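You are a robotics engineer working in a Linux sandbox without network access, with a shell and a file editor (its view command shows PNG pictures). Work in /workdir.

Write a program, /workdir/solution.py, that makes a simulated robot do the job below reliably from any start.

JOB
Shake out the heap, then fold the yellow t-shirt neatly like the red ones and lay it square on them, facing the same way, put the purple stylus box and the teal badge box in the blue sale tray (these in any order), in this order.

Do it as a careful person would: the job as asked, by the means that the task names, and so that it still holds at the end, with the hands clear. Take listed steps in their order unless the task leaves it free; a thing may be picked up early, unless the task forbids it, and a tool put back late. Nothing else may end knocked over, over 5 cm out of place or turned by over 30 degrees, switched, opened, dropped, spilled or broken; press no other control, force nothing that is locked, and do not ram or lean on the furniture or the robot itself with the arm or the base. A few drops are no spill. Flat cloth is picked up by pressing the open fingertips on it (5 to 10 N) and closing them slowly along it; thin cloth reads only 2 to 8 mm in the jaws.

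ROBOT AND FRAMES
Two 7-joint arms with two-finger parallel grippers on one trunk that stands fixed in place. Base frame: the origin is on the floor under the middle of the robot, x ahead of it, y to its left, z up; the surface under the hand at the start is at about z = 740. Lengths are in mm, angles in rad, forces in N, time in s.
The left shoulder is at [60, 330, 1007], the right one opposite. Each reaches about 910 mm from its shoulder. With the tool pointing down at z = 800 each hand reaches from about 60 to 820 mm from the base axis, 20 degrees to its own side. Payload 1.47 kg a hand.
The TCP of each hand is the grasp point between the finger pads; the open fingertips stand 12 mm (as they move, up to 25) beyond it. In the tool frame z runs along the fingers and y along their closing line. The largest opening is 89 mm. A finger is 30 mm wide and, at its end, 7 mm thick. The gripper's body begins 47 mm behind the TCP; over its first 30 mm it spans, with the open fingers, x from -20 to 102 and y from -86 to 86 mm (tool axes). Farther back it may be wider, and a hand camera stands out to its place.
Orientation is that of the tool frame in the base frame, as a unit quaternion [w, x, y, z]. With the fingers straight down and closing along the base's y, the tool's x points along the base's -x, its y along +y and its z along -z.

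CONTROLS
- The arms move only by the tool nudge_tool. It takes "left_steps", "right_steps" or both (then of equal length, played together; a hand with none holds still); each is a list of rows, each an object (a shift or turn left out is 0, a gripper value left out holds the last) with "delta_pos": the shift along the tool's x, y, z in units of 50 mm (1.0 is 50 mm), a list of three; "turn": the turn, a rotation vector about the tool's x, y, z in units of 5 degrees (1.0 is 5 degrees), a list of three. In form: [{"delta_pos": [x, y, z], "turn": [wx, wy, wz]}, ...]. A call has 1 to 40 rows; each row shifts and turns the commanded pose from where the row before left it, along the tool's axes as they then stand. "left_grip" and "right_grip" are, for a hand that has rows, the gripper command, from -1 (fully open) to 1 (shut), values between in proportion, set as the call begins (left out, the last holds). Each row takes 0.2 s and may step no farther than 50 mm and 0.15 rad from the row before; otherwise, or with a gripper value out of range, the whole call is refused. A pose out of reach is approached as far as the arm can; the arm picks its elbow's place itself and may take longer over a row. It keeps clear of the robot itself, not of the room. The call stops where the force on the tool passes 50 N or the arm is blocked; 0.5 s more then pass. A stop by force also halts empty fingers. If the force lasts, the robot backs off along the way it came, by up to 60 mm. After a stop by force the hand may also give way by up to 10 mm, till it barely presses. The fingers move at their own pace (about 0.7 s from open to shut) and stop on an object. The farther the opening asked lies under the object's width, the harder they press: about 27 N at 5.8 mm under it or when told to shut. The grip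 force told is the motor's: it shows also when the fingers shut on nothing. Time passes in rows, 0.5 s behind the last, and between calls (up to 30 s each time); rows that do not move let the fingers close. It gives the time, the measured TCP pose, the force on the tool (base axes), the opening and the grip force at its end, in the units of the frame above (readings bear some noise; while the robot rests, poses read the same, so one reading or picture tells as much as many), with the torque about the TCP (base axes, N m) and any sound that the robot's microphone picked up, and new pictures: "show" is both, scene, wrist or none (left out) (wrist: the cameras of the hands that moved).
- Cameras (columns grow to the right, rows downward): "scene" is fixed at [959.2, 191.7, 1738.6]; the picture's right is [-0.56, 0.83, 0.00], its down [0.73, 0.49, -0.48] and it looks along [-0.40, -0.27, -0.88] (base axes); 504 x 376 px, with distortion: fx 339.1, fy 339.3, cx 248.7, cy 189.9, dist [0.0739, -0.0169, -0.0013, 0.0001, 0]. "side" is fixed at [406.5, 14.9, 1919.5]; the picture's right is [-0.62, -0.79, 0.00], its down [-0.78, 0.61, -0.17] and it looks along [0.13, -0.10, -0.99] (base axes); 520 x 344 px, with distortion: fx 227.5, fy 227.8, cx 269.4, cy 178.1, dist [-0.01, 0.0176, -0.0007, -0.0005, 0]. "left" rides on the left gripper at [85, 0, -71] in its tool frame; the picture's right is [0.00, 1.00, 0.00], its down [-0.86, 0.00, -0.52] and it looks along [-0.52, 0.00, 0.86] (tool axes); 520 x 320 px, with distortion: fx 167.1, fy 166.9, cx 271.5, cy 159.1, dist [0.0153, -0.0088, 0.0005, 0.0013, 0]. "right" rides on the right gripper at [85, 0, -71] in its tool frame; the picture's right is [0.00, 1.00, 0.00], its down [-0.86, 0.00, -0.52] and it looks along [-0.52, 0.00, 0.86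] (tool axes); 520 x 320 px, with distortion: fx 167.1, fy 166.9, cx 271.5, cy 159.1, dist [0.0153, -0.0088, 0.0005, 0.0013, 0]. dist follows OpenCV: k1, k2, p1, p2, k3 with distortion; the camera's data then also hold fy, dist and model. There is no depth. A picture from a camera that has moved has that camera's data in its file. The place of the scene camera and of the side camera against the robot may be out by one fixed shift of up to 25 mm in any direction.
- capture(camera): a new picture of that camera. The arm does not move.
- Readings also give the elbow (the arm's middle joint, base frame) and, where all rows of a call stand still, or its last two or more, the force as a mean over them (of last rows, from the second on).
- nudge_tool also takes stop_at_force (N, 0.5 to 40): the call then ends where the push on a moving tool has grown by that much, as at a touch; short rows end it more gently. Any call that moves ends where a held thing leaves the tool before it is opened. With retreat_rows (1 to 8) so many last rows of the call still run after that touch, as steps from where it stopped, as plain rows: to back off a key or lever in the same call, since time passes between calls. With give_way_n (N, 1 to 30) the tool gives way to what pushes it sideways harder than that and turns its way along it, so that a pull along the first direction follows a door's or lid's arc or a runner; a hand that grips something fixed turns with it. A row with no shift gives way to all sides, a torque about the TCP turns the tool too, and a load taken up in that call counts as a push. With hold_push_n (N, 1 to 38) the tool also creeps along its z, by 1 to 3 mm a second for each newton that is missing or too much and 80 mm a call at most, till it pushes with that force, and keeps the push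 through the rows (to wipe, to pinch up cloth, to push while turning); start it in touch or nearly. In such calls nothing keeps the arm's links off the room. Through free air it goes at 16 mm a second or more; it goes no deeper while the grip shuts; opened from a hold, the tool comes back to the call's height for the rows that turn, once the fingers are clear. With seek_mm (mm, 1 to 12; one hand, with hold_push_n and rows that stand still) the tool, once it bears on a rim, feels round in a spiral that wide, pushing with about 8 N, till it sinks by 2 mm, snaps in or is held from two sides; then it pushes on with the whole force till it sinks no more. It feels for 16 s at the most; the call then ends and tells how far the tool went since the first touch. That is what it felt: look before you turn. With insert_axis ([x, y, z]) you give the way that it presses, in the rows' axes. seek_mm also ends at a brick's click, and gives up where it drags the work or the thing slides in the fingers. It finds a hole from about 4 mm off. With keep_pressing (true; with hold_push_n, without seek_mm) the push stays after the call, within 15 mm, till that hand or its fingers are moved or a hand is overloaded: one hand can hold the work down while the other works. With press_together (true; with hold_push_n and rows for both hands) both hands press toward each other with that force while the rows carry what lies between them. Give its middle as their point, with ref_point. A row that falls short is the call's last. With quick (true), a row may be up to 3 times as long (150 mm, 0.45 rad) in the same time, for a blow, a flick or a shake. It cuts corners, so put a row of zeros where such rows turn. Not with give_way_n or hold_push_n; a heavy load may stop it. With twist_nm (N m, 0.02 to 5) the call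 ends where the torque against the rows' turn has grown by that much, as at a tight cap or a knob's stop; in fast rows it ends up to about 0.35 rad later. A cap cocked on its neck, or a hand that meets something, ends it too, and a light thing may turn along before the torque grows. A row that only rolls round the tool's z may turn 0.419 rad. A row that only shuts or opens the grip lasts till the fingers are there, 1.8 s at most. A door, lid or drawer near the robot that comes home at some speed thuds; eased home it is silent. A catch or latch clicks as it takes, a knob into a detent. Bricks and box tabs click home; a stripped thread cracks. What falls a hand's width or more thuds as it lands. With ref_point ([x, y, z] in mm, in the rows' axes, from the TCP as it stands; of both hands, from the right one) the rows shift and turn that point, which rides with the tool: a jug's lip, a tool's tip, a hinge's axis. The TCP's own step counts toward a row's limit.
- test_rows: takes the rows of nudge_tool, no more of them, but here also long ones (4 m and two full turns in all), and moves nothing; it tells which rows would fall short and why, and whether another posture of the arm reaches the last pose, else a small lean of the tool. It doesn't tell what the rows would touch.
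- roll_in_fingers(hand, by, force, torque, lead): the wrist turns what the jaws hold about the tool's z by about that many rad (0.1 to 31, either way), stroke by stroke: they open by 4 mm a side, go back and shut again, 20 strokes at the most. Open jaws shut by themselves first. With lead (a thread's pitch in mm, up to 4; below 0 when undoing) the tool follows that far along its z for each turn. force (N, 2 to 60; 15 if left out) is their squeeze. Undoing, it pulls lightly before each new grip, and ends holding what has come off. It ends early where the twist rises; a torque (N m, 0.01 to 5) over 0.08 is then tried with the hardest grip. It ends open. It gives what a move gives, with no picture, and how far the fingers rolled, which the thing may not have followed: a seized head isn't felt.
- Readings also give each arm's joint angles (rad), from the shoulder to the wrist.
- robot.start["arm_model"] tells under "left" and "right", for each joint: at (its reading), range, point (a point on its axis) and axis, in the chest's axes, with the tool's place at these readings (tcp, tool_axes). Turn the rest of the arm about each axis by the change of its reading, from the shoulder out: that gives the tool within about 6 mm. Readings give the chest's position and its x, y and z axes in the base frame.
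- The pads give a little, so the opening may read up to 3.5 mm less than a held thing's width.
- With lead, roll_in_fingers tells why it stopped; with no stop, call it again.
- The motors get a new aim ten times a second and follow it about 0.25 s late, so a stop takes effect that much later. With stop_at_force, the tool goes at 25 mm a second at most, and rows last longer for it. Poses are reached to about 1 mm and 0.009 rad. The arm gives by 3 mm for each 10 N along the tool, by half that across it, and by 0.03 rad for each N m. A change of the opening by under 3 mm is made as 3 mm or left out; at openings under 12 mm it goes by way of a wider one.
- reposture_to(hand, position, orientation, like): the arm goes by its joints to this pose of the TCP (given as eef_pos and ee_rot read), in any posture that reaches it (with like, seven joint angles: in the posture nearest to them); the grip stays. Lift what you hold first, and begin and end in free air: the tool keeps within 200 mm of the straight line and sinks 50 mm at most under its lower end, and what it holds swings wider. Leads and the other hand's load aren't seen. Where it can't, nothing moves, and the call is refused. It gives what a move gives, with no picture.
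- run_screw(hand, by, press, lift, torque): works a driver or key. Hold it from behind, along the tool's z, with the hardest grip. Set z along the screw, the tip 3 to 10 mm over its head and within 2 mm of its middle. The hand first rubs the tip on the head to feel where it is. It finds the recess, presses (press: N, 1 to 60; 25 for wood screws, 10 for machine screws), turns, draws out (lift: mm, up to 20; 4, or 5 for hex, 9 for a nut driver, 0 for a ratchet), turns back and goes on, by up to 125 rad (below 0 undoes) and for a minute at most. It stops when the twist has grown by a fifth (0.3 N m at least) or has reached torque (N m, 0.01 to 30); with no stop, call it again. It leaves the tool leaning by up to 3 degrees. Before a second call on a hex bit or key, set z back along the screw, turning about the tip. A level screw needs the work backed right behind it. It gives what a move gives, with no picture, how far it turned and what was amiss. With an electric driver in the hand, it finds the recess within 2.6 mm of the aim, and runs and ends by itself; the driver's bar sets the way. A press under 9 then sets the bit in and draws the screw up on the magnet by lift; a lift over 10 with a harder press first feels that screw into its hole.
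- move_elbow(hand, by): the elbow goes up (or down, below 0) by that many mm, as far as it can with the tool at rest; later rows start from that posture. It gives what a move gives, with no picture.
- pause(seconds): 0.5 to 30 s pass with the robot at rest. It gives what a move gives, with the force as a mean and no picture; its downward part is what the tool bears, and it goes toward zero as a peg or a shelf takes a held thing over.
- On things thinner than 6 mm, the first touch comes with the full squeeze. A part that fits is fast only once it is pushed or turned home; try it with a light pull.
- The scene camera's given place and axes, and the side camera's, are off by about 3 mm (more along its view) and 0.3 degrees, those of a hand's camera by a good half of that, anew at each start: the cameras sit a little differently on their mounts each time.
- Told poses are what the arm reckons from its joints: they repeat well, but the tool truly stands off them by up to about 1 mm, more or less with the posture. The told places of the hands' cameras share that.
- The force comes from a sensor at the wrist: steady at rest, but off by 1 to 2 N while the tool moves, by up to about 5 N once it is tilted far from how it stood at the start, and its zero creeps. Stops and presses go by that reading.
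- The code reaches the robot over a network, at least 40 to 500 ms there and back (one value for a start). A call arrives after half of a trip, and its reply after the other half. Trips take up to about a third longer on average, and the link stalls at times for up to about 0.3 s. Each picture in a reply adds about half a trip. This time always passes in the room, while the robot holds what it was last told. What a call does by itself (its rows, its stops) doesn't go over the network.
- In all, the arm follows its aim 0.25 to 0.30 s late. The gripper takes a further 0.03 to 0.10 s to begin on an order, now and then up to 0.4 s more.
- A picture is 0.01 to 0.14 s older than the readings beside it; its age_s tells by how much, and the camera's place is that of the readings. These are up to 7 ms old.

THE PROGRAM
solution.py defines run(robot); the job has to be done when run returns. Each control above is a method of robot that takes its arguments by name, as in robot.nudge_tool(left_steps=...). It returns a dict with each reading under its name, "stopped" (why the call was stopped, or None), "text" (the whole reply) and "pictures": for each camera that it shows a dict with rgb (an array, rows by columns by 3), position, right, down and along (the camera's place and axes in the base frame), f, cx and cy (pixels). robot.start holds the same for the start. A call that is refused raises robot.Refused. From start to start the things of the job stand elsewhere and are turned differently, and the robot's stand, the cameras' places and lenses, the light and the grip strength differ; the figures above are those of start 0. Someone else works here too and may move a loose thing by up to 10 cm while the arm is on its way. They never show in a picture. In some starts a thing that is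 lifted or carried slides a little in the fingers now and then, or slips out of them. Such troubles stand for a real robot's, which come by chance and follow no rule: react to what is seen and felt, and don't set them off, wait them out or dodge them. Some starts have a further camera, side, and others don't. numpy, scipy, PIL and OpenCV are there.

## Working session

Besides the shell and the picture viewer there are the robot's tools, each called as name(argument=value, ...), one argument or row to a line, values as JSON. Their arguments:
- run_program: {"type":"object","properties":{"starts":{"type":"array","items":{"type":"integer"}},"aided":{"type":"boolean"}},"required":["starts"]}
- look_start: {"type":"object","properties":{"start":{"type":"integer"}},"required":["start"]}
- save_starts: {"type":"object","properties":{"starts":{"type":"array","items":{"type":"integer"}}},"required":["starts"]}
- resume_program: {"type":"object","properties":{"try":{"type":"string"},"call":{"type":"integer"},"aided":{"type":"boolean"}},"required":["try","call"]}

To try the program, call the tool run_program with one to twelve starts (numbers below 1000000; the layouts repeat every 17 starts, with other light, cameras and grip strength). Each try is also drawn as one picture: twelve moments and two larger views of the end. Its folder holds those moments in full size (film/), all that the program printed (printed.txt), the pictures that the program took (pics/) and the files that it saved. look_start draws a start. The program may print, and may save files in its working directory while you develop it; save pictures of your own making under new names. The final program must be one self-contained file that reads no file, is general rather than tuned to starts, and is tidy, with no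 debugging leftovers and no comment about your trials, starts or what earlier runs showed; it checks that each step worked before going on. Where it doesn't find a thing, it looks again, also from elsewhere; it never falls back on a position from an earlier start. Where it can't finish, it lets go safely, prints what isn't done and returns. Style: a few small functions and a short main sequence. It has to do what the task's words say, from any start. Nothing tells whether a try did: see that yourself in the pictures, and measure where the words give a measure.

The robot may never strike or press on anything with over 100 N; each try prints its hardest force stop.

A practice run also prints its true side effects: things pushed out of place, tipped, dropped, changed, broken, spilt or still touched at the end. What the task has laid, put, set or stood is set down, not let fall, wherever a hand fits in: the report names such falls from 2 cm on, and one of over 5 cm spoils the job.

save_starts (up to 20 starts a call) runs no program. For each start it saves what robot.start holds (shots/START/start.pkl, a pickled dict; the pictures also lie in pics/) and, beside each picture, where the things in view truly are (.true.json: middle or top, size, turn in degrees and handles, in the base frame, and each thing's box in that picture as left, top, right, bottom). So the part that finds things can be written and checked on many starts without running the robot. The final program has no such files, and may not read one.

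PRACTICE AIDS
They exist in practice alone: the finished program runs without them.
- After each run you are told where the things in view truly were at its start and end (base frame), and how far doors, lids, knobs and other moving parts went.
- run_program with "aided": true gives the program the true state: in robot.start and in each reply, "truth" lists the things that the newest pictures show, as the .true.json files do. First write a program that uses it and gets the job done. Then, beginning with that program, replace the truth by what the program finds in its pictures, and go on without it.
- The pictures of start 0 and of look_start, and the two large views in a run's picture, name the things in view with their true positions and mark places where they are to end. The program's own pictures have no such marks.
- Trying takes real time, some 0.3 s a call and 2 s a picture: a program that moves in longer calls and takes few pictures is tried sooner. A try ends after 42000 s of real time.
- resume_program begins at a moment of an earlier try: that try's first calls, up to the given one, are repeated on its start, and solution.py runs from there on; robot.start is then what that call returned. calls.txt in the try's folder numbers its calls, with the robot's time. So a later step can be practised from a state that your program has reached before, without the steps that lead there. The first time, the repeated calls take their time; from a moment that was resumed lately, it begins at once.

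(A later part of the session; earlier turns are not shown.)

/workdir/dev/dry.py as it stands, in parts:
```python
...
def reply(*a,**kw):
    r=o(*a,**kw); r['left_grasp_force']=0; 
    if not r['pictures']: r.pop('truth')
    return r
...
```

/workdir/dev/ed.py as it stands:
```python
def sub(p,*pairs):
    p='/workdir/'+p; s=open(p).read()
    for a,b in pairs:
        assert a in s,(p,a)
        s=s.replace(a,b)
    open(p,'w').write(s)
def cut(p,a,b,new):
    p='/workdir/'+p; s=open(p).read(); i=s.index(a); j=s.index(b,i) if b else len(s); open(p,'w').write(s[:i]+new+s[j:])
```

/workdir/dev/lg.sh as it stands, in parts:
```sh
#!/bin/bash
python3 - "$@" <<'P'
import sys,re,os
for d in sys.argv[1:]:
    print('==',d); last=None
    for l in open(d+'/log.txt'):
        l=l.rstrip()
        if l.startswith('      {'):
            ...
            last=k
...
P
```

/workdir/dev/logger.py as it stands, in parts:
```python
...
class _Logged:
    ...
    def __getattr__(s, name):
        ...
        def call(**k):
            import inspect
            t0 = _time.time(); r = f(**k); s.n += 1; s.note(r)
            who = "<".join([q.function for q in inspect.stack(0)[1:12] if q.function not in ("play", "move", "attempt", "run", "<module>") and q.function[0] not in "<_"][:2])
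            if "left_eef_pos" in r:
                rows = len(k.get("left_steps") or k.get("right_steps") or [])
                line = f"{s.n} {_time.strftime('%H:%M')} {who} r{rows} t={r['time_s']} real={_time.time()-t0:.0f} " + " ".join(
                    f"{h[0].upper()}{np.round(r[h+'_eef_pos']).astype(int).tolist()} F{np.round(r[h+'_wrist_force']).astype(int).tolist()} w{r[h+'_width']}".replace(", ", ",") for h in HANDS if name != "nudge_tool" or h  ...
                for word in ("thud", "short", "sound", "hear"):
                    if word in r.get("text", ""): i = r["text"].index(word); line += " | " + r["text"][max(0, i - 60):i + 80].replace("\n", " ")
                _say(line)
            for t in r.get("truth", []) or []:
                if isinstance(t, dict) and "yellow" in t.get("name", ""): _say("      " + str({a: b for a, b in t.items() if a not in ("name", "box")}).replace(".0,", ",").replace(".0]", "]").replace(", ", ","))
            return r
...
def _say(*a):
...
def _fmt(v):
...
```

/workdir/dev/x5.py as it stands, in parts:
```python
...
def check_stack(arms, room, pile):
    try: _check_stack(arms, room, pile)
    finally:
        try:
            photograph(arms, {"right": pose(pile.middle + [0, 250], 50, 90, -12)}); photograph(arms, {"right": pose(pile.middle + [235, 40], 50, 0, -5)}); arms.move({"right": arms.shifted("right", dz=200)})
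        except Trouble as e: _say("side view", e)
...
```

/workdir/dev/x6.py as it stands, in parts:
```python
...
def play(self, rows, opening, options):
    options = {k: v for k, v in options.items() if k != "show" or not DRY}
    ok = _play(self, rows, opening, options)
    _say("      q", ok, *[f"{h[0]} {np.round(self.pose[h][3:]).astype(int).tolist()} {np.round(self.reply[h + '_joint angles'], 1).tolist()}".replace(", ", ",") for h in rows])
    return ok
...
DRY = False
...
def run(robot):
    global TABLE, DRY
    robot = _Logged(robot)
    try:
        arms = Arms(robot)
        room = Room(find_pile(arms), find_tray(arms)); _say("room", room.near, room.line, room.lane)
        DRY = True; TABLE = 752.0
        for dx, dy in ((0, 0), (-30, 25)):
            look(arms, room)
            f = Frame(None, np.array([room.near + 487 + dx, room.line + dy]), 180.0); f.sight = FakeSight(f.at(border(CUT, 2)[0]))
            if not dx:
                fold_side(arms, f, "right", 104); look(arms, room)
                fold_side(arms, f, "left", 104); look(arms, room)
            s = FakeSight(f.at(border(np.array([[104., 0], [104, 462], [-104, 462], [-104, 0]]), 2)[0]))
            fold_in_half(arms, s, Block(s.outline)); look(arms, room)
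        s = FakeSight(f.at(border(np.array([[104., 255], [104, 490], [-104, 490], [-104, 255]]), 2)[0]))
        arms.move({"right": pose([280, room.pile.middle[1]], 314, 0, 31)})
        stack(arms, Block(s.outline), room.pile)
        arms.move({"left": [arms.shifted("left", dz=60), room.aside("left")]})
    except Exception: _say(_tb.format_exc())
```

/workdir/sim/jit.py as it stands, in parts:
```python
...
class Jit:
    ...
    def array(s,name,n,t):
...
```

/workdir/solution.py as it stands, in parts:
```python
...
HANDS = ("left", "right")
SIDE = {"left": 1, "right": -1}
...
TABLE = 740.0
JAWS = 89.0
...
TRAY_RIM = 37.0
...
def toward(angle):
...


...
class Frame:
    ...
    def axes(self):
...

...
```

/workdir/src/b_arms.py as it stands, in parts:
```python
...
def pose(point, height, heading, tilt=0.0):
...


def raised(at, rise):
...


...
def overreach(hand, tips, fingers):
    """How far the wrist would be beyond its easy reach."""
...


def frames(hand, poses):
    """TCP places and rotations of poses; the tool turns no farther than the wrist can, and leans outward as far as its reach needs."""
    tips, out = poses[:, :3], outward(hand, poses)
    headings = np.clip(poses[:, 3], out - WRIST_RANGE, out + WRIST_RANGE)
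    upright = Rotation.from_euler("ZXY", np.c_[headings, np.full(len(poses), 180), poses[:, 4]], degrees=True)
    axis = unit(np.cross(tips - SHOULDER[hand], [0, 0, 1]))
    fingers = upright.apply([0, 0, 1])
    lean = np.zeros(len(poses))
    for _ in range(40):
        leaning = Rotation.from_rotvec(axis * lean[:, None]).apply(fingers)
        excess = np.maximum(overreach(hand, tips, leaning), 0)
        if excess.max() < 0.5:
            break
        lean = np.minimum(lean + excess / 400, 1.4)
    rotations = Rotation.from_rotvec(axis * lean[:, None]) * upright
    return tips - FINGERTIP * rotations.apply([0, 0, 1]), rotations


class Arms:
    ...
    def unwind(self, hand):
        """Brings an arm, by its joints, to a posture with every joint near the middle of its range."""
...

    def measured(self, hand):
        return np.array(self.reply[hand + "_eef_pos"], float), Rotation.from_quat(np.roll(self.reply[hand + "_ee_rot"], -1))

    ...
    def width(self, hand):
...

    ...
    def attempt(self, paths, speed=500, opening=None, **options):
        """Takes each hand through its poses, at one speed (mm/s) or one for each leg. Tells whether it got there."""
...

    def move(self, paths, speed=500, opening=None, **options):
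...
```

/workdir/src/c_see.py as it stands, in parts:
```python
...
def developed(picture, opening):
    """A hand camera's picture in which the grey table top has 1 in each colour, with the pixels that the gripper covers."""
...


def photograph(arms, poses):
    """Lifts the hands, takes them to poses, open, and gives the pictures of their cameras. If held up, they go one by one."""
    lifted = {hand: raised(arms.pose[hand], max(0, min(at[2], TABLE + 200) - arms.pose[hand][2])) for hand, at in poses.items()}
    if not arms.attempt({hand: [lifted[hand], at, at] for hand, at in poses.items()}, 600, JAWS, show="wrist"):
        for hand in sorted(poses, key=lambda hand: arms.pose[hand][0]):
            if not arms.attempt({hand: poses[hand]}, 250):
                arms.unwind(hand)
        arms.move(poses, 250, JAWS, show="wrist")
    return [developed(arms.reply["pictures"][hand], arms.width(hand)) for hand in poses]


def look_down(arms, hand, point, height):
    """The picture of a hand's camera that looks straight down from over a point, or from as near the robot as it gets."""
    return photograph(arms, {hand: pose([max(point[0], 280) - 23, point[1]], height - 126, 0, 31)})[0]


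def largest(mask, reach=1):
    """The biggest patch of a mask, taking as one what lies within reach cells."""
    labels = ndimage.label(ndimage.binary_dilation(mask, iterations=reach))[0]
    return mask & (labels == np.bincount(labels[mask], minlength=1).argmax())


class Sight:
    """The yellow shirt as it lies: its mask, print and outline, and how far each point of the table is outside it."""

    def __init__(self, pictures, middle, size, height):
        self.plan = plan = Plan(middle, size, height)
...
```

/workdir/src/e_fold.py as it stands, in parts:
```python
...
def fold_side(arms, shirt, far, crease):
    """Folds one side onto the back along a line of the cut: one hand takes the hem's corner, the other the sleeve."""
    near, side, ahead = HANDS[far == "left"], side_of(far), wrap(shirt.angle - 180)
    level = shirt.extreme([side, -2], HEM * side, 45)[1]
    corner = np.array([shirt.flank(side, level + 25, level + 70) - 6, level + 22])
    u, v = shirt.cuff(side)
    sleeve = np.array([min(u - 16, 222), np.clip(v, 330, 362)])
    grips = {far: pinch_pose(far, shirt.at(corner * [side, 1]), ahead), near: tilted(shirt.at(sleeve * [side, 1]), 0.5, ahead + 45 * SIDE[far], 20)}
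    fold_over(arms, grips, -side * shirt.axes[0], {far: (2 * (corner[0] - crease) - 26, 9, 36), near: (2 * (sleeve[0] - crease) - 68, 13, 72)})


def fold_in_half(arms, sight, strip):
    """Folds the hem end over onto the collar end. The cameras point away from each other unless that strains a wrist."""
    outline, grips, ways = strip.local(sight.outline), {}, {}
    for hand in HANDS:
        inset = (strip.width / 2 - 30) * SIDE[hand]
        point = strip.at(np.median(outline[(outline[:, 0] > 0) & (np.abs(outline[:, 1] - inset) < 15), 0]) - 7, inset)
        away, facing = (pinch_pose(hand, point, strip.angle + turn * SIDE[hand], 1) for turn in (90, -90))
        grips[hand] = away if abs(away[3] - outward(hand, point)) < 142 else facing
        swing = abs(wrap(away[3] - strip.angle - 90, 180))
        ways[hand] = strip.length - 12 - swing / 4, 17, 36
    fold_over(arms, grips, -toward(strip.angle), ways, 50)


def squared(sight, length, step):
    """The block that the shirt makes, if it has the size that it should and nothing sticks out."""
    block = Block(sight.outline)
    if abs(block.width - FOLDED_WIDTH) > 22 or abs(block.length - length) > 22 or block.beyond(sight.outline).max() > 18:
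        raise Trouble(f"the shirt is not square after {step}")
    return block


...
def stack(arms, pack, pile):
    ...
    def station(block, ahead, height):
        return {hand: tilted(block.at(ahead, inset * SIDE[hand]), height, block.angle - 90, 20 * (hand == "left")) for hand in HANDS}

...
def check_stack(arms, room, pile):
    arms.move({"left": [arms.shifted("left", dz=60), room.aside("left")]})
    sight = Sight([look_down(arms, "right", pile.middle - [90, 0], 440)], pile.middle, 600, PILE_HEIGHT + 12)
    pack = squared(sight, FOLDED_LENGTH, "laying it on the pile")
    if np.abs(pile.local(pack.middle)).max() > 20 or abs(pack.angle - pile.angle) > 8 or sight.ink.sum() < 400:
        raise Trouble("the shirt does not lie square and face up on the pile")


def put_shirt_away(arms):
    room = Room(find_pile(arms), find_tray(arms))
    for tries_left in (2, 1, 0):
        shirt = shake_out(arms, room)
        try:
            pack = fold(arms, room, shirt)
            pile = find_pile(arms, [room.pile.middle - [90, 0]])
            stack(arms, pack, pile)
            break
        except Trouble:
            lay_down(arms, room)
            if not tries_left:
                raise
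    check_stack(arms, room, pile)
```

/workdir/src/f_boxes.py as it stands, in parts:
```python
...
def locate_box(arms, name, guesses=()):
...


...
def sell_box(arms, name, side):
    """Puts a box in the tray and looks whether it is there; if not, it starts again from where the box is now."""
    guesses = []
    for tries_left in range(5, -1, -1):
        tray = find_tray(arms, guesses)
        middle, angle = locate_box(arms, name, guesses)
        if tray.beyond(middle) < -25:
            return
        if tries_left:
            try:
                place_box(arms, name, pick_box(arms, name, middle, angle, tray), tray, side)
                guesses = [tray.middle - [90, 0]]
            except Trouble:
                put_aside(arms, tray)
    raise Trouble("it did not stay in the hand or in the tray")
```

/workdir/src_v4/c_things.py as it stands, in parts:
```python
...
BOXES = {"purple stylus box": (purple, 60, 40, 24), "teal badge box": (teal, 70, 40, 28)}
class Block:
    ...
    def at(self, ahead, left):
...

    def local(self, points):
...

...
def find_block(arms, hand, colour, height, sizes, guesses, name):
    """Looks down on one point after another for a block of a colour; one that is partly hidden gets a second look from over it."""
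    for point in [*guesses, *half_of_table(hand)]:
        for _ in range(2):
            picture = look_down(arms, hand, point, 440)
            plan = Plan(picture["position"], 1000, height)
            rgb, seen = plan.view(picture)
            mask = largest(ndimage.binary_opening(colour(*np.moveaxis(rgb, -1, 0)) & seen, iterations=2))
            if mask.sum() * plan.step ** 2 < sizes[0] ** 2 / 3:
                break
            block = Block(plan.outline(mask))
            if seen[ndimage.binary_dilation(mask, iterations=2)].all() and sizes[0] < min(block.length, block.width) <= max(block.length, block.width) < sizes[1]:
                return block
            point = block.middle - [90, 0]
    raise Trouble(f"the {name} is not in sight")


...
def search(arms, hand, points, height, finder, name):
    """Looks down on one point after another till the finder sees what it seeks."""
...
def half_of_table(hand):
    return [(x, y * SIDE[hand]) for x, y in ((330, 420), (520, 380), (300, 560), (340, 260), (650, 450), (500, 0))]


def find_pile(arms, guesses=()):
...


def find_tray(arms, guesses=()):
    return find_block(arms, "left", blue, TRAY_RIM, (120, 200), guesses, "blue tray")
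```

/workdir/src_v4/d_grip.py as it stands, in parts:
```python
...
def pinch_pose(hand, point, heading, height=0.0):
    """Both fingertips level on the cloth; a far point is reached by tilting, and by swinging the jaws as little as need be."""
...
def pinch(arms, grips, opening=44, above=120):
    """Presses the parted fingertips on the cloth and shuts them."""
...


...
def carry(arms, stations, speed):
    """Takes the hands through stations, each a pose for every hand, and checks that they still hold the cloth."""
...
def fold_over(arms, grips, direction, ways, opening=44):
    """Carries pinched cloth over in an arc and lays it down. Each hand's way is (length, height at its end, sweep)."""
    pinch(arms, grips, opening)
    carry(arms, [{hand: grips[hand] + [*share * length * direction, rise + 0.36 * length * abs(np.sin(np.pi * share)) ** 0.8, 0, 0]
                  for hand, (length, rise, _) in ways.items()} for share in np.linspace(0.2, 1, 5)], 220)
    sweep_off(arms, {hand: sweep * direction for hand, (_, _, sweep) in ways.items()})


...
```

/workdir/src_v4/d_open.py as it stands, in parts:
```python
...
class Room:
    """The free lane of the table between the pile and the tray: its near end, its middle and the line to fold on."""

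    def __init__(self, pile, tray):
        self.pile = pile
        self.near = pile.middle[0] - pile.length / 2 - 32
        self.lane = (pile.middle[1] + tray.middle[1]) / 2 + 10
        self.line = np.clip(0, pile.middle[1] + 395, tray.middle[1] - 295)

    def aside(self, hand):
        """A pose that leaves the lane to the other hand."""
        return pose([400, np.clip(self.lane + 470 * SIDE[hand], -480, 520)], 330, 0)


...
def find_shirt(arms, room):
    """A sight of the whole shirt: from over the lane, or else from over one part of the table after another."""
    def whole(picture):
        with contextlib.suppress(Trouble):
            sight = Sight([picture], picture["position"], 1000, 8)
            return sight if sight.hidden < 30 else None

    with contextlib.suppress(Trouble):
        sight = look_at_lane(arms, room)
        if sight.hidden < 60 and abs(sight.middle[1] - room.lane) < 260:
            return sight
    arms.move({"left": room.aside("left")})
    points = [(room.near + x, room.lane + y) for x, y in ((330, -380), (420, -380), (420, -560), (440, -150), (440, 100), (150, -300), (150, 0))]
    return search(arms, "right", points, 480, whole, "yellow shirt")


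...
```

```bash
cd /workdir && PYTHONPATH=dev python3 - <<'P'
from ed import *
sub('src/b_arms.py',
('''        excess = np.maximum(overreach(hand, tips, leaning), 0)
''','''        excess = np.maximum(overreach(hand, tips, leaning) - 22 * lean, 0)
'''),
('''    def measured(self, hand):''','''    def twisted(self, hand):
        joints = self.reply[hand + "_joint angles"]
        return max(abs(joints[2]), abs(joints[4])) > 1.4 or joints[5] < 0

    def measured(self, hand):'''))
cut('src/c_see.py','def photograph','def largest','''def photograph(arms, poses):
    """Lifts the hands, takes them to poses, open, and gives the pictures of their cameras.

    Arms that are held up go one by one, and an arm that has wound itself up is unwound.
    """
    lifted = {hand: raised(arms.pose[hand], max(0, min(at[2], TABLE + 200) - arms.pose[hand][2])) for hand, at in poses.items()}
    if not arms.attempt({hand: [lifted[hand], at, at] for hand, at in poses.items()}, 600, JAWS, show="wrist"):
        for hand in sorted(poses, key=lambda hand: arms.pose[hand][0]):
            if not arms.attempt({hand: poses[hand]}, 250):
                arms.unwind(hand)
        arms.move(poses, 250, JAWS, show="wrist")
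    pictures = [developed(arms.reply["pictures"][hand], arms.width(hand)) for hand in poses]
    for hand in filter(arms.twisted, poses):
        arms.unwind(hand)
    return pictures


def look_down(arms, hand, point, height):
    """A picture of what lies around a point. Near the robot the camera looks back, as else the elbow would swing out into the room."""
    tilt = np.clip((point[0] - 323) / 10, 0, 25)
    camera = max(point[0], 323) - (height - 40) * np.tan(np.radians(tilt - 15))
    ahead, up = 85 * toward(tilt) + 96 * toward(tilt + 90)
    return photograph(arms, {hand: pose([camera - ahead, point[1]], height - up, 0, tilt)})[0]


''')
sub('src/c_things.py',
('point = block.middle - [90, 0]','point = block.middle'),
('((330, 420), (520, 380), (300, 560), (340, 260), (650, 450), (500, 0))','((440, 420), (650, 400), (340, 300), (400, 570), (720, 500), (560, 0))'),
('''blue, TRAY_RIM, (120, 200), guesses, "blue tray")''','''blue, TRAY_RIM, (120, 200), guesses, "blue tray")'''),
('def find_tray(arms, guesses=()):','def find_tray(arms, guesses=([650, 400],)):'))
sub('src/d_open.py',
('''        self.near = pile.middle[0] - pile.length / 2 - 32
''','''        clear_of_edge = pile.middle[0] - pile.length / 2 - 32
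        self.near = np.clip(272, clear_of_edge - 40, clear_of_edge)
'''),
('''    """The free lane of the table between the pile and the tray: its near end, its middle and the line to fold on."""''',
'''    """The free lane of the table between the pile and the tray: its near end, its middle and the line to fold on.

    On a table that stands far off, the lane begins right at the edge, so that its far end stays within reach.
    """'''),
('((330, -380), (420, -380), (420, -560), (440, -150), (440, 100), (150, -300), (150, 0))','((490, -400), (560, -400), (500, -560), (500, -150), (500, 100), (280, -300), (250, 0))'))
sub('src/d_grip.py',
('''Each hand's way is (length, height at its end, sweep)."""''','''Each hand's way is (length, height at its end, sweep, change of heading and tilt)."""'''),
('''abs(np.sin(np.pi * share)) ** 0.8, 0, 0]
                  for hand, (length, rise, _) in ways.items()}''','''abs(np.sin(np.pi * share)) ** 0.8, *share * turn]
                  for hand, (length, rise, _, turn) in ways.items()}'''),
('for hand, (_, _, sweep) in ways.items()})','for hand, (_, _, sweep, _) in ways.items()})'))
sub('src/e_fold.py',
('''    fold_over(arms, grips, -side * shirt.axes[0], {far: (2 * (corner[0] - crease) - 26, 9, 36), near: (2 * (sleeve[0] - crease) - 68, 13, 72)})''',
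'''    ways = {far: (2 * (corner[0] - crease) - 26, 9, 36, np.zeros(2)), near: (2 * (sleeve[0] - crease) - 68, 13, 72, np.zeros(2))}
    fold_over(arms, grips, -side * shirt.axes[0], ways)'''),
('20 * (hand == "left")','28 * (hand == "left")'),
('"right", pile.middle - [90, 0], 440)','"right", pile.middle, 440)'),
('[room.pile.middle - [90, 0]]','[room.pile.middle]'))
cut('src/e_fold.py','def fold_in_half','def squared','''def fold_in_half(arms, sight, strip):
    """Folds the hem end over onto the collar end; the hands come upright on the way."""
    outline, grips, ways = strip.local(sight.outline), {}, {}
    for hand in HANDS:
        inset, heading = (strip.width / 2 - 30) * SIDE[hand], strip.angle + 90 * SIDE[hand]
        end = np.median(outline[(outline[:, 0] > 0) & (np.abs(outline[:, 1] - inset) < 15), 0])
        grips[hand] = pinch_pose(hand, strip.at(end - 7, inset), heading, 1)
        ways[hand] = strip.length - 10, TABLE + 20 - grips[hand][2], 36, [heading, 0] - grips[hand][3:]
    fold_over(arms, grips, -toward(strip.angle), ways, 50)


''')
sub('src/f_boxes.py',('''    guesses = []
    for tries_left in range(5, -1, -1):
        tray = find_tray(arms, guesses)
''','''    guesses = []
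    for tries_left in range(5, -1, -1):
        tray = find_tray(arms)
'''),('guesses = [tray.middle - [90, 0]]','guesses = [tray.middle]'))
sub('src/c_things.py',('''def find_tray(arms, guesses=([650, 400],)):
    return find_block(arms, "left", blue, TRAY_RIM, (120, 200), guesses, "blue tray")''','''def find_tray(arms):
    return find_block(arms, "left", blue, TRAY_RIM, (120, 200), half_of_table("left")[1:2], "blue tray")'''))
sub('dev/x6.py',('''        arms.move({"right": pose([280, room.pile.middle[1]], 314, 0, 31)})
''','''        DRY = False; TABLE = 740.0; _say(_fmt(find_pile(arms, [room.pile.middle]))); TABLE = 752.0
'''),('''room.lane)
        DRY''','''room.lane, _fmt(room.pile), _fmt(find_tray(arms)))
        for name in BOXES:
            with contextlib.suppress(Trouble): _say(name, _fmt(locate_box(arms, name)))
        _say(_fmt(find_shirt(arms, room)))
        DRY'''),('for dx, dy in ((0, 0), (-30, 25)):','for dx, dy in ((0, 0),):'),('490], [-104, 490]','485], [-104, 485]'),
('''for h in rows])''','''+ " e" + str(np.round(self.reply.get(h + "_elbow", 0)).astype(int).tolist()).replace(" ", "") for h in rows])'''))
P
cat src/?_*.py dev/logger.py dev/x6.py > solution.py; export OMP_NUM_THREADS=1 OPENBLAS_NUM_THREADS=1; for k in 11 0 13; do echo == $k; timeout 250 python3 dev/dry.py $k 2>&1 | tail -4; grep -E "^[a-z]|Error" /tmp/dry/log.txt | cut -c1-200; grep -A1 -E "carry<stack|Refused" /tmp/dry/log.txt | cut -c1-200 | tail -12; done
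```

```text
== 11
90.33999999999925 0
room 198.0069679994087 -29.121341427130403 -128.82917307685037 block [ 343. -544.] 0.5 226x198 block [633. 266.] -1.0 142x155
sight [ 695. -533.] area 58 hidden 0 ink 0
block [ 344. -543.] 0.0 226x198
41 20:45 carry<stack r21 t=82.8 real=0 L[457,-452,1079] F[0,0,0] w0.0 R[464,-618,1088] F[0,0,0] w0.0
      q True l [-89,28] [1.0,1.0,0.2,0.8,0.5,0.3,-1.0] e0 r [-89,0] [-0.0,0.1,-0.6,1.6,0.0,1.5,0.9] e0
42 20:45 carry<stack r13 t=86.0 real=0 L[264,-462,836] F[0,0,0] w0.0 R[266,-620,834] F[0,0,0] w0.0
      q True l [-89,28] [1.3,1.1,0.0,1.0,0.2,0.5,-0.4] e0 r [-89,0] [-0.7,-0.2,-0.2,2.6,-0.1,0.7,0.7] e0
== 0
96.87999999999795 0
room 262.923784327505 -39.42157014483607 -124.57273050243259 block [ 407. -525.] -0.5 224x197 block [674. 256.] 1.0 146x155
sight [ 706. -537.] area 51 hidden 0 ink 2246
block [ 406. -524.] 0.0 226x198
40 20:45 carry<stack r20 t=88.7 real=0 L[520,-434,1075] F[0,0,0] w0.0 R[525,-602,1088] F[0,0,0] w0.0
      q True l [-91,28] [0.8,1.1,0.6,0.7,0.4,0.1,-1.4] e0 r [-91,0] [-0.2,0.2,-0.4,1.4,0.1,1.5,1.0] e0
41 20:45 carry<stack r13 t=92.2 real=0 L[328,-442,836] F[0,0,0] w0.0 R[328,-600,834] F[0,0,0] w0.0
      q True l [-91,28] [1.2,1.1,0.1,1.0,0.3,0.5,-0.6] e0 r [-91,0] [-0.6,-0.1,-0.2,2.5,-0.0,0.7,0.8] e0
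== 13
101.19999999999709 0
room 272.0 77.13248029699355 85.06624014849677 block [ 456. -318.] -0.6 226x199 block [731. 468.] 0.0 144x156
sight [ 795. -341.] area 59 hidden 0 ink 0
block [ 455. -318.] 0.6 226x199
40 20:45 carry<stack r19 t=92.9 real=0 L[574,-236,1089] F[0,0,0] w0.0 R[575,-395,1088] F[0,0,0] w0.0
      q True l [-91,28] [0.7,0.7,0.1,1.0,0.4,1.0,-1.0] e0 r [-91,0] [0.1,0.2,-0.3,1.5,0.0,1.5,1.4] e0
41 20:45 carry<stack r13 t=96.4 real=0 L[379,-237,837] F[0,0,0] w0.0 R[378,-393,834] F[0,0,0] w0.0
      q True l [-91,28] [0.8,0.5,0.2,1.8,0.4,0.4,-1.0] e0 r [-91,0] [-0.1,-0.3,-0.1,2.7,-0.0,0.7,1.4] e0
```

run_program(
  starts=[11,0,13,10,6,16],
  aided=true,
)

```text
start 11: the program ran to its end; ended at 81 s after 34 calls; force stops 0; side effects: none; picture: runs/015_start11/film.png
truly, at the start (base frame, mm): yellow t-shirt middle [695.0, -541.0, 775.0], its own corners (two of the hem, then the upper outer ends) [[617.0, -564.0, 742.0], [683.0, -521.0, 741.0], [744.0, -627.0, 741.0], [613.0, -493.0, 743.0]], the middle of its top edge [800.0, -558.0, 742.0], 18% lying open; purple stylus box middle [513.0, 270.0, 761.0], turned -90.0 degrees; sale tray top [633.0, 264.0, 753.0], turned -93.0 degrees; teal badge box middle [443.0, 274.0, 763.0], turned -90.0 degrees; folded red t-shirt middle [344.0, -543.0, 771.0], turned -90.0 degrees; folded red t-shirt middle [353.0, -552.0, 750.0], turned -93.0 degrees; sale board middle [553.0, 268.0, 744.0], turned -93.0 degrees
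truly, at the end (base frame, mm): yellow t-shirt middle [695.0, -541.0, 775.0], its own corners (two of the hem, then the upper outer ends) [[617.0, -564.0, 742.0], [683.0, -521.0, 741.0], [744.0, -627.0, 741.0], [613.0, -493.0, 743.0]], the middle of its top edge [800.0, -558.0, 742.0], 18% lying open; purple stylus box middle [513.0, 270.0, 761.0], turned -90.0 degrees; sale tray top [633.0, 264.0, 753.0], turned -93.0 degrees; teal badge box middle [443.0, 274.0, 763.0], turned -90.0 degrees; folded red t-shirt middle [344.0, -543.0, 771.0], turned -90.0 degrees; folded red t-shirt middle [353.0, -552.0, 750.0], turned -93.0 degrees; sale board middle [553.0, 268.0, 744.0], turned -93.0 degrees; blue sale tray middle [633.0, 264.0, 763.0], turned -93.0 degrees; green shorts middle [614.0, 514.0, 773.0], its own corners (two of the hem, then the upper outer ends) [[604.0, 468.0, 741.0], [734.0, 477.0, 741.0], [733.0, 582.0, 746.0], [584.0, 607.0, 742.0]], the middle of its top edge [690.0, 534.0, 741.0], 18% lying open; furnace filter door middle [-150.0, -792.0, 791.0], turned to -0.0 degrees (shut 0.0, open 95.0)
truly, parts that move: furnace filter door turns from 0 (shut) to 95 (open) degrees: -0 at the start, -0 to -0 on the way, -0 at the end

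start 0: the program ran to its end; ended at 27 s after 12 calls; force stops 0; side effects: none; picture: runs/015_start0/film.png
truly, at the start (base frame, mm): yellow t-shirt middle [711.0, -528.0, 775.0], its own corners (two of the hem, then the upper outer ends) [[631.0, -521.0, 742.0], [707.0, -505.0, 741.0], [724.0, -627.0, 741.0], [653.0, -453.0, 743.0]], the middle of its top edge [802.0, -584.0, 742.0], 17% lying open; purple stylus box middle [556.0, 262.0, 761.0], turned -91.0 degrees; sale tray top [676.0, 254.0, 753.0], turned -94.0 degrees; teal badge box middle [413.0, 279.0, 760.0], turned -23.0 degrees; sale board middle [596.0, 259.0, 744.0], turned -94.0 degrees; folded red t-shirt middle [406.0, -524.0, 771.0], turned -91.0 degrees
truly, at the end (base frame, mm): yellow t-shirt middle [711.0, -528.0, 775.0], its own corners (two of the hem, then the upper outer ends) [[631.0, -521.0, 742.0], [707.0, -505.0, 741.0], [724.0, -627.0, 741.0], [653.0, -453.0, 743.0]], the middle of its top edge [802.0, -584.0, 742.0], 17% lying open; purple stylus box middle [556.0, 262.0, 761.0], turned -91.0 degrees; sale tray top [676.0, 254.0, 753.0], turned -94.0 degrees; teal badge box middle [413.0, 279.0, 760.0], turned -23.0 degrees; folded red t-shirt middle [406.0, -524.0, 771.0], turned -91.0 degrees; folded red t-shirt middle [415.0, -533.0, 750.0], turned -94.0 degrees; ball bearing middle [1110.0, -120.0, 824.0], turned 0.0 degrees

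start 13: the program ran to its end; ended at 89 s after 34 calls; force stops 0; side effects: none; picture: runs/015_start13/film.png
truly, at the start (base frame, mm): yellow t-shirt middle [783.0, -328.0, 775.0], its own corners (two of the hem, then the upper outer ends) [[711.0, -291.0, 742.0], [788.0, -306.0, 741.0], [758.0, -425.0, 741.0], [758.0, -237.0, 743.0]], the middle of its top edge [846.0, -414.0, 742.0], 17% lying open; purple stylus box middle [614.0, 472.0, 761.0], turned -88.0 degrees; sale tray top [734.0, 469.0, 753.0], turned -91.0 degrees; teal badge box middle [492.0, 491.0, 763.0], turned -16.0 degrees; folded red t-shirt middle [455.0, -318.0, 771.0], turned -86.0 degrees; folded red t-shirt middle [468.0, -322.0, 750.0], turned -88.0 degrees
truly, at the end (base frame, mm): yellow t-shirt middle [783.0, -328.0, 775.0], its own corners (two of the hem, then the upper outer ends) [[711.0, -291.0, 742.0], [788.0, -306.0, 741.0], [758.0, -425.0, 741.0], [758.0, -237.0, 743.0]], the middle of its top edge [846.0, -414.0, 742.0], 17% lying open; purple stylus box middle [614.0, 472.0, 761.0], turned -88.0 degrees; sale tray top [734.0, 469.0, 753.0], turned -91.0 degrees; teal badge box middle [492.0, 491.0, 763.0], turned -16.0 degrees; folded red t-shirt middle [455.0, -318.0, 771.0], turned -86.0 degrees; folded red t-shirt middle [468.0, -322.0, 750.0], turned -88.0 degrees; sale board middle [654.0, 471.0, 744.0], turned -91.0 degrees

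start 10: the program ran to its end; ended at 84 s after 33 calls; force stops 0; side effects: none; picture: runs/015_start10/film.png
truly, at the start (base frame, mm): yellow t-shirt middle [725.0, -372.0, 775.0], its own corners (two of the hem, then the upper outer ends) [[649.0, -399.0, 742.0], [712.0, -353.0, 741.0], [779.0, -457.0, 741.0], [641.0, -328.0, 743.0]], the middle of its top edge [831.0, -384.0, 742.0], 17% lying open; purple stylus box middle [565.0, 405.0, 761.0], turned -87.0 degrees; sale tray top [685.0, 405.0, 753.0], turned -90.0 degrees; teal badge box middle [307.0, 344.0, 754.0], turned 70.0 degrees; folded red t-shirt middle [402.0, -364.0, 771.0], turned -90.0 degrees; folded red t-shirt middle [411.0, -373.0, 750.0], turned -93.0 degrees; sale board middle [605.0, 405.0, 744.0], turned -90.0 degrees; blue sale tray middle [685.0, 405.0, 763.0], turned -90.0 degrees
truly, at the end (base frame, mm): yellow t-shirt middle [725.0, -372.0, 775.0], its own corners (two of the hem, then the upper outer ends) [[649.0, -399.0, 742.0], [712.0, -353.0, 741.0], [779.0, -457.0, 741.0], [641.0, -328.0, 743.0]], the middle of its top edge [831.0, -384.0, 742.0], 17% lying open; purple stylus box middle [565.0, 405.0, 761.0], turned -87.0 degrees; sale tray top [685.0, 405.0, 753.0], turned -90.0 degrees; teal badge box middle [307.0, 344.0, 754.0], turned 70.0 degrees; folded red t-shirt middle [402.0, -364.0, 771.0], turned -90.0 degrees; folded red t-shirt middle [411.0, -373.0, 750.0], turned -93.0 degrees; sale board middle [605.0, 405.0, 744.0], turned -90.0 degrees

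start 6: the program ran to its end; ended at 93 s after 34 calls; force stops 0; side effects: none; picture: runs/015_start6/film.png
truly, at the start (base frame, mm): yellow t-shirt middle [790.0, -454.0, 775.0], its own corners (two of the hem, then the upper outer ends) [[711.0, -469.0, 742.0], [780.0, -433.0, 741.0], [830.0, -546.0, 741.0], [714.0, -398.0, 743.0]], the middle of its top edge [893.0, -483.0, 742.0], 17% lying open; purple stylus box middle [615.0, 355.0, 761.0], turned -87.0 degrees; sale tray top [735.0, 355.0, 753.0], turned -90.0 degrees; teal badge box middle [459.0, 395.0, 759.0], turned 42.0 degrees; folded red t-shirt middle [442.0, -417.0, 771.0], turned -89.0 degrees; green shorts middle [714.0, 614.0, 773.0], its own corners (two of the hem, then the upper outer ends) [[704.0, 568.0, 741.0], [834.0, 577.0, 741.0], [833.0, 682.0, 746.0], [684.0, 707.0, 742.0]], the middle of its top edge [790.0, 634.0, 741.0], 18% lying open
truly, at the end (base frame, mm): yellow t-shirt middle [790.0, -454.0, 775.0], its own corners (two of the hem, then the upper outer ends) [[711.0, -469.0, 742.0], [780.0, -433.0, 741.0], [830.0, -546.0, 741.0], [714.0, -398.0, 743.0]], the middle of its top edge [893.0, -483.0, 742.0], 17% lying open; purple stylus box middle [615.0, 355.0, 761.0], turned -87.0 degrees; sale tray top [735.0, 355.0, 753.0], turned -90.0 degrees; teal badge box middle [459.0, 395.0, 759.0], turned 42.0 degrees; folded red t-shirt middle [442.0, -417.0, 771.0], turned -89.0 degrees; folded red t-shirt middle [452.0, -424.0, 750.0], turned -92.0 degrees; furnace filter door middle [-50.0, -692.0, 791.0], turned to -0.0 degrees (shut 0.0, open 95.0)
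truly, parts that move: furnace filter door turns from 0 (shut) to 95 (open) degrees: -0 at the start, -0 to -0 on the way, -0 at the end

start 16: the program ran to its end; ended at 86 s after 33 calls; force stops 0; side effects: none; picture: runs/015_start16/film.png
truly, at the start (base frame, mm): yellow t-shirt middle [750.0, -332.0, 775.0], its own corners (two of the hem, then the upper outer ends) [[672.0, -350.0, 742.0], [740.0, -311.0, 741.0], [794.0, -422.0, 741.0], [672.0, -278.0, 743.0]], the middle of its top edge [854.0, -356.0, 742.0], 18% lying open; purple stylus box middle [552.0, 472.0, 761.0], turned -99.0 degrees; sale tray top [669.0, 448.0, 753.0], turned -102.0 degrees; teal badge box middle [475.0, 581.0, 762.0], turned 6.0 degrees; folded red t-shirt middle [402.0, -331.0, 771.0], turned -81.0 degrees; folded red t-shirt middle [416.0, -331.0, 750.0], turned -84.0 degrees
truly, at the end (base frame, mm): yellow t-shirt middle [750.0, -332.0, 775.0], its own corners (two of the hem, then the upper outer ends) [[672.0, -350.0, 742.0], [740.0, -311.0, 741.0], [794.0, -422.0, 741.0], [672.0, -278.0, 743.0]], the middle of its top edge [854.0, -356.0, 742.0], 18% lying open; purple stylus box middle [552.0, 472.0, 761.0], turned -99.0 degrees; sale tray top [669.0, 448.0, 753.0], turned -102.0 degrees; teal badge box middle [475.0, 581.0, 762.0], turned 6.0 degrees; folded red t-shirt middle [402.0, -331.0, 771.0], turned -81.0 degrees; folded red t-shirt middle [416.0, -331.0, 750.0], turned -84.0 degrees; sale board middle [591.0, 464.0, 744.0], turned -102.0 degrees; blue sale tray middle [669.0, 448.0, 763.0], turned -102.0 degrees; furnace filter door middle [-100.0, -592.0, 791.0], turned to -0.0 degrees (shut 0.0, open 95.0)
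truly, parts that move: furnace filter door turns from 0 (shut) to 95 (open) degrees: -0 at the start, -0 to -0 on the way, -0 at the end
```

```bash
cd /workdir; cat > dev/kq.py <<'P'
import sys,re,glob
for d in sys.argv[1:]:
    L=[l for l in open(d+'/log.txt').read().split('\n') if not l.startswith('      {')]; print('==',d,L[0].split()[1],[l for l in L if re.match(r'\d+ ',l)][-1].split()[1]); ey=[]
    for i,l in enumerate(L):
        if l.startswith('      q'):
            p=L[i-1]; w=p.split(); m=re.search(r' r \[.*e\[(.*?)\]',l)
            if m: ey.append((eval(m[1])[1],eval(m[1])[0],w[0],w[2][:11]))
            if 'False' in l or ' | ' in p or re.search('carry<stack',p): print(w[0],w[2][:11],' '.join(re.findall(r'[LR]\[.*?\]',p)),l[8:], p[p.index(' | '):][:140] if ' | ' in p else '', p[p.index('STOP'):] if 'STOP' in p else '')
        elif re.match(r'\d+ \S+ unwind<[a-z]',l): print(l[:40])
        elif l and not re.match(r'\d+ ',l) and not l.startswith('  '): print(l[:200])
    print(sorted(ey)[:3])
P
python3 dev/kq.py runs/015*
```

```text
== runs/015_start0 20:47 20:49
room 270.1 -37.79454661074948 -124.94727330537475 block [ 411. -527.] 0.0 218x190 block [680. 257.] -4.0 148x161
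purple stylus box ([560,263] 270)
teal badge box ([414,282] 333)
sight [ 714. -531.] area 29 hidden 0 ink 299
12 pinch<fold_ L[398,-250,904] R[734,-204,895] False r [0,0] [0.1,0.9,0.2,1.0,-0.1,1.3,0.2] e[314,-299,1160] l [-45,20] [0.6,0.6,0.6,1.6,-0.7,0.8,0.7] e[217,196,1221]  | he arm can: row 5 (row 5: the arm would meet the other arm; short by 11.0 mm and 0.017 rad) right_eef_pos: [733.9, -204.0, 894.9] right_e 
Traceback (most recent call last):
<run_path>.Trouble: an arm was held up: it fell short
[(-358, 148, '10', 'photograph<'), (-329, -67, '3', 'photograph<'), (-321, 7, '11', 'look')]
== runs/015_start10 20:47 20:53
room 261.88825308494927 26.520963827153366 28.710481913576672 block [ 404. -368.] 0.7 220x197 block [685. 406.] -1.0 148x157
purple stylus box ([566,406] 273)
teal badge box ([311,347] 69)
sight [ 724. -372.] area 30 hidden 0 ink 221
block [ 404. -368.] 0.0 220x196
30 carry<stack L[519,-284,1088] R[522,-443,1088] True l [-89,28] [0.3,1.1,1.4,0.9,-1.0,1.1,-0.4] e[296,206,1140] r [-89,0] [-0.3,-0.0,0.1,1.7,0.0,1.4,1.3] e[109,-342,1300]  
31 carry<stack L[324,-289,836] R[324,-445,834] True l [-89,28] [0.2,1.1,1.2,1.7,-1.3,0.7,0.2] e[320,231,1112] r [-89,0] [-0.4,-0.4,-0.0,2.9,-0.0,0.7,1.2] e[0,-305,1298]  
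[(-342, 109, '30', 'carry<stack'), (-334, 105, '10', 'photograph<'), (-328, -70, '3', 'photograph<')]
== runs/015_start11 20:47 20:53
room 211.70128152651984 -25.697052463611158 -128.0012362570157 block [ 352. -545.] -0.0 217x192 block [639. 269.] -2.9 146x159
purple stylus box ([517,274] 270)
teal badge box ([447,277] 270)
sight [ 698. -540.] area 29 hidden 0 ink 253
block [ 351. -546.] -0.0 216x192
31 carry<stack L[459,-455,1076] R[470,-621,1087] True l [-90,28] [1.0,1.0,0.3,0.8,0.4,0.2,-1.1] e[205,95,1120] r [-90,0] [-0.1,0.1,-0.6,1.6,0.1,1.5,0.9] e[130,-365,1294]  
32 carry<stack L[267,-462,834] R[271,-621,833] True l [-90,28] [1.3,1.1,0.0,1.0,0.3,0.5,-0.5] e[137,57,1098] r [-90,0] [-0.3,-0.2,-0.7,2.6,-0.2,0.7,0.8] e[41,-360,1303]  
[(-366, -35, '28', 'photograph<'), (-365, 130, '31', 'carry<stack'), (-360, 41, '32', 'carry<stack')]
== runs/015_start13 20:47 20:53
room 278.4780665490424 73.42378348307744 84.55049368831845 block [ 459. -322.] 6.0 216x198 block [736. 471.] -1.3 149x156
purple stylus box ([617,473] 273)
teal badge box ([491,492] 348)
sight [ 787. -325.] area 30 hidden 0 ink 0
block [ 458. -318.] 4.5 217x194
31 carry<stack L[564,-228,1088] R[581,-385,1087] True l [-84,28] [0.5,0.7,0.4,1.0,0.0,1.0,-0.7] e[244,200,1202] r [-84,0] [-0.3,0.2,0.2,1.5,-0.0,1.5,1.4] e[159,-349,1287]  
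32 carry<stack L[368,-250,836] R[384,-405,833] True l [-84,28] [0.7,0.6,0.4,1.9,0.0,0.3,-0.5] e[204,186,1224] r [-84,0] [-0.4,-0.2,0.2,2.7,0.1,0.7,1.2] e[51,-313,1304]  
[(-349, 159, '31', 'carry<stack'), (-331, -70, '3', 'photograph<'), (-329, 120, '11', 'photograph<')]
== runs/015_start16 20:47 20:53
room 267.504826555925 59.6016083820935 66.18662154947489 block [ 406. -335.] 9.3 214x196 block [670. 448.] -12.1 144x155
purple stylus box ([551,473] 261)
teal badge box ([474,586] 3)
sight [ 750. -329.] area 29 hidden 0 ink 176
block [ 405. -333.] 9.2 216x194
30 carry<stack L[506,-239,1092] R[531,-391,1086] True l [-81,28] [0.6,0.6,0.5,1.0,-0.1,1.1,-0.5] e[228,198,1214] r [-81,0] [-0.3,-0.0,0.1,1.7,0.0,1.4,1.3] e[109,-336,1300]  
31 carry<stack L[311,-271,837] R[336,-423,834] True l [-81,28] [0.8,0.6,0.4,1.9,-0.2,0.2,-0.2] e[185,176,1229] r [-81,0] [-0.3,-0.4,0.0,2.8,-0.0,0.7,1.1] e[4,-311,1299]  
[(-336, 109, '30', 'carry<stack'), (-330, -68, '3', 'photograph<'), (-330, 110, '10', 'photograph<')]
== runs/015_start6 20:47 20:53
room 272.0 0.0 -21.851332787469545 block [ 444. -420.] 1.3 219x194 block [735. 356.] 0.0 150x156
purple stylus box ([617,356] 273)
teal badge box ([459,397] 42)
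sight [ 792. -457.] area 30 hidden 0 ink 228
block [ 444. -421.] 0.9 220x196
31 carry<stack L[554,-331,1087] R[562,-494,1088] True l [-89,28] [0.6,0.8,0.4,0.9,0.1,0.6,-0.8] e[246,162,1168] r [-89,0] [-0.4,0.2,0.1,1.5,-0.0,1.5,1.2] e[158,-364,1286]  
32 carry<stack L[361,-343,840] R[366,-499,834] True l [-89,28] [0.9,0.8,0.3,1.4,-0.0,0.5,-0.5] e[207,130,1171] r [-89,0] [-0.4,-0.2,-0.1,2.7,-0.0,0.7,1.1] e[60,-334,1305]  
[(-364, 158, '31', 'carry<stack'), (-341, 120, '11', 'photograph<'), (-334, 60, '32', 'carry<stack')]
```

```bash
cd /workdir && PYTHONPATH=dev python3 - <<'P'
from ed import *
sub('src/d_grip.py',('''    pinch(arms, grips, opening)
    carry(arms, [{hand: grips''','''    pinch(arms, grips, opening, 60)
    carry(arms, [{hand: grips'''))
sub('src/e_fold.py',('ahead + 45 * SIDE[far], 20)}','ahead + 45 * SIDE[far], 26)}'),('- 68, 13, 72, np.zeros(2))}','- 68, 11, 72, np.array([0, -14]))}'))
sub('dev/x5.py',('''photograph(arms, {"right": pose(pile.middle + [0, 250], 50, 90, -12)}); photograph(arms, {"right": pose(pile.middle + [235, 40], 50, 0, -5)})''','''photograph(arms, {"right": pose(pile.middle + [0, 250], 50, 90, -12)}); photograph(arms, {"right": pose(pile.middle + [235, 40], 50, 0, -5)})'''))
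sub('dev/logger.py',('''                for word in''','''                if r.get("right_elbow", [0, 0])[1] < -440: line += f" ELBOW {r['right_elbow']}"
                for word in'''))
P
cat src/?_*.py dev/logger.py dev/x5.py > solution.py; export OMP_NUM_THREADS=1 OPENBLAS_NUM_THREADS=1; (timeout 550 python3 dev/dry.py 0 90 -1 2>&1 | tail -8; W=160 S=1 Q=1 dev/lg.sh /tmp/dry | tail -40)
```

```text
!! call 30 left pulls [  1. -18.   2.]
Not done: shaking out, folding and stacking the yellow t-shirt (the yellow shirt is not in sight)
Not done: putting the purple stylus box in the tray (the purple stylus box is not in sight)
Not done: putting the teal badge box in the tray (the teal badge box is not in sight)
124.7599999999924 45.4200000000015
== /tmp/dry
1 unwind r0 t=4 L[450,330,1050] F[0,0,0] w89.0 R[391,-247,1116] F[0,0,0] w89.0
2 unwind r0 t=8 L[450,330,1050] F[0,0,0] w89.0 R[450,-330,1050] F[0,0,0] w89.0Traceback (most recent call last):
  File "<stdin>", line 7, in <module>
  File "<string>", line 1, in <module>
NameError: name 'np' is not defined
```

```bash
cd /workdir && sed -i 's/^import sys,re,os$/import sys,re,os,numpy as np/' dev/lg.sh; W=160 S=1 Q=1 dev/lg.sh /tmp/dry | tail -50
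```

```text
== /tmp/dry
1 unwind r0 t=4 L[450,330,1050] F[0,0,0] w89.0 R[391,-247,1116] F[0,0,0] w89.0
2 unwind r0 t=8 L[450,330,1050] F[0,0,0] w89.0 R[450,-330,1050] F[0,0,0] w89.0
<< find_pile block [ 407. -525.] -0.5 224x197
<< find_shirt sight [526.   5.] area 173 hidden 0 ink 0
<< find_hem shirt [ 526. -227.] 90.0 score 0.86 flat True print False cuffs [269. 354.] [269. 352.]
<< fit_shirt shirt [ 526. -229.] 90.2 score 0.88 flat True print False cuffs [270. 359.] [268. 355.]
>> lay_from_hem   {left:[684,-228,748,-42,38] right:[372,-221,740,0,0]}
8 pinch<lay_from_hem r2 t=19.2 L[672,-218,780] F[-2,0,0] w3.3 R[372,-221,777] F[1,0,0] w3.3
9 carry<lay_from_hem r36 t=27.2 L[718,128,768] F[0,-2,0] w3.3 R[718,-185,768] F[0,1,0] w3.3
<< find_shirt sight [496. -34.] area 170 hidden 0 ink 0
<< find_hem shirt [724. -29.] 181.7 score 0.74 flat True print False cuffs [266. 357.] [264. 351.]
<< fit_shirt shirt [730. -28.] 181.7 score 0.84 flat True print False cuffs [266. 363.] [265. 357.]
<< fit_shirt shirt [730. -28.] 181.7 score 0.84 flat True print False cuffs [266. 363.] [265. 357.]
<< shake_out shirt [730. -28.] 181.7 score 0.84 flat True print False cuffs [266. 363.] [265. 357.]
>> fold_side  shirt [730. -28.] 181.7 score 0.84 flat True print False cuffs [266. 363.] [265. 357.] right 104
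13 pinch<fold_over r2 t=36.5 L[378,-258,781] F[0,0,0] w3.6 R[709,-195,777] F[0,0,0] w4.3
14 carry<fold_over r7 t=38.7 L[377,-94,782] F[0,0,0] w3.6 R[706,-96,774] F[0,0,0] w4.3
15 sweep_off<fold_over r7 t=41.0 L[374,-12,872] F[0,0,0] w36.0 R[704,-56,864] F[0,0,0] w36.0
<< fit_shirt shirt [734. -38.] 181.8 score 0.52 flat False print False cuffs [269. 359.] [104. 282.]
>> fold_side  shirt [734. -38.] 181.8 score 0.52 flat False print False cuffs [269. 359.] [104. 282.] left 110
18 pinch<fold_over r2 t=47.4 L[701,126,777] F[0,0,0] w4.7 R[366,170,781] F[0,0,0] w4.7
19 carry<fold_over r7 t=49.6 L[703,42,774] F[0,0,0] w4.7 R[375,18,782] F[0,0,0] w4.7
20 sweep_off<fold_over r7 t=51.9 L[702,2,864] F[0,0,0] w36.0 R[378,-64,872] F[0,0,0] w36.0
squared folding its sides block [508. -27.] 3.2 450x207 out 9
>> fold_in_half  block [508. -27.] 3.2 450x207
23 pinch<fold_over r2 t=58.3 L[720,58,780] F[0,-2,0] w6.1 R[730,-88,781] F[0,0,0] w8.3
24 carry<fold_over r16 t=62.3 L[281,28,785] F[0,0,0] w6.1 R[290,-104,785] F[0,0,0] w8.3
25 sweep_off<fold_over r5 t=64.2 L[240,25,875] F[0,0,0] w36.0 R[249,-107,875] F[0,0,0] w36.0
squared folding it in half block [352. -42.] 8.1 238x229 out 29
<< find_pile block [ 406. -524.] 0.0 226x198
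>> stack  block [352. -42.] 8.1 238x229 block [ 406. -524.] 0.0 226x198
29 pinch<stack r2 t=73.0 L[451,63,781] F[1,-5,0] w7.1 R[476,-112,778] F[-1,3,0] w8.6
30 carry<stack r20 t=77.9 L[520,-423,1066] F[1,-18,2] w7.1 R[526,-610,1076] F[-1,11,1] w8.6
31 carry<stack r13 t=81.4 L[328,-432,824] F[0,-6,1] w7.1 R[328,-610,822] F[0,4,0] w8.6
32 sweep_off<stack r5 t=83.2 L[289,-433,915] F[0,0,0] w36.0 R[289,-610,912] F[0,0,0] w36.0
>> check_stack   block [ 406. -524.] 0.0 226x198
33 check_stack<check_stack r9 t=85.9 L[400,352,1093] F[0,0,0] w36.0
!! check_stack Trouble('the yellow shirt is not in sight')
37 check_stack<put_shirt_away r2 t=93.9 R[644,-484,1015] F[0,0,0] w89.0
38 clear_hands r3 t=96.2 L[400,352,1093] F[0,0,0] w89.0 R[644,-484,1015] F[0,0,0] w89.0
46 clear_hands r3 t=110.3 L[456,0,1040] F[0,0,0] w89.0 R[644,-484,1015] F[0,0,0] w89.0
54 clear_hands r3 t=124.8 L[456,0,1040] F[0,0,0] w89.0 R[644,-484,1015] F[0,0,0] w89.0
```

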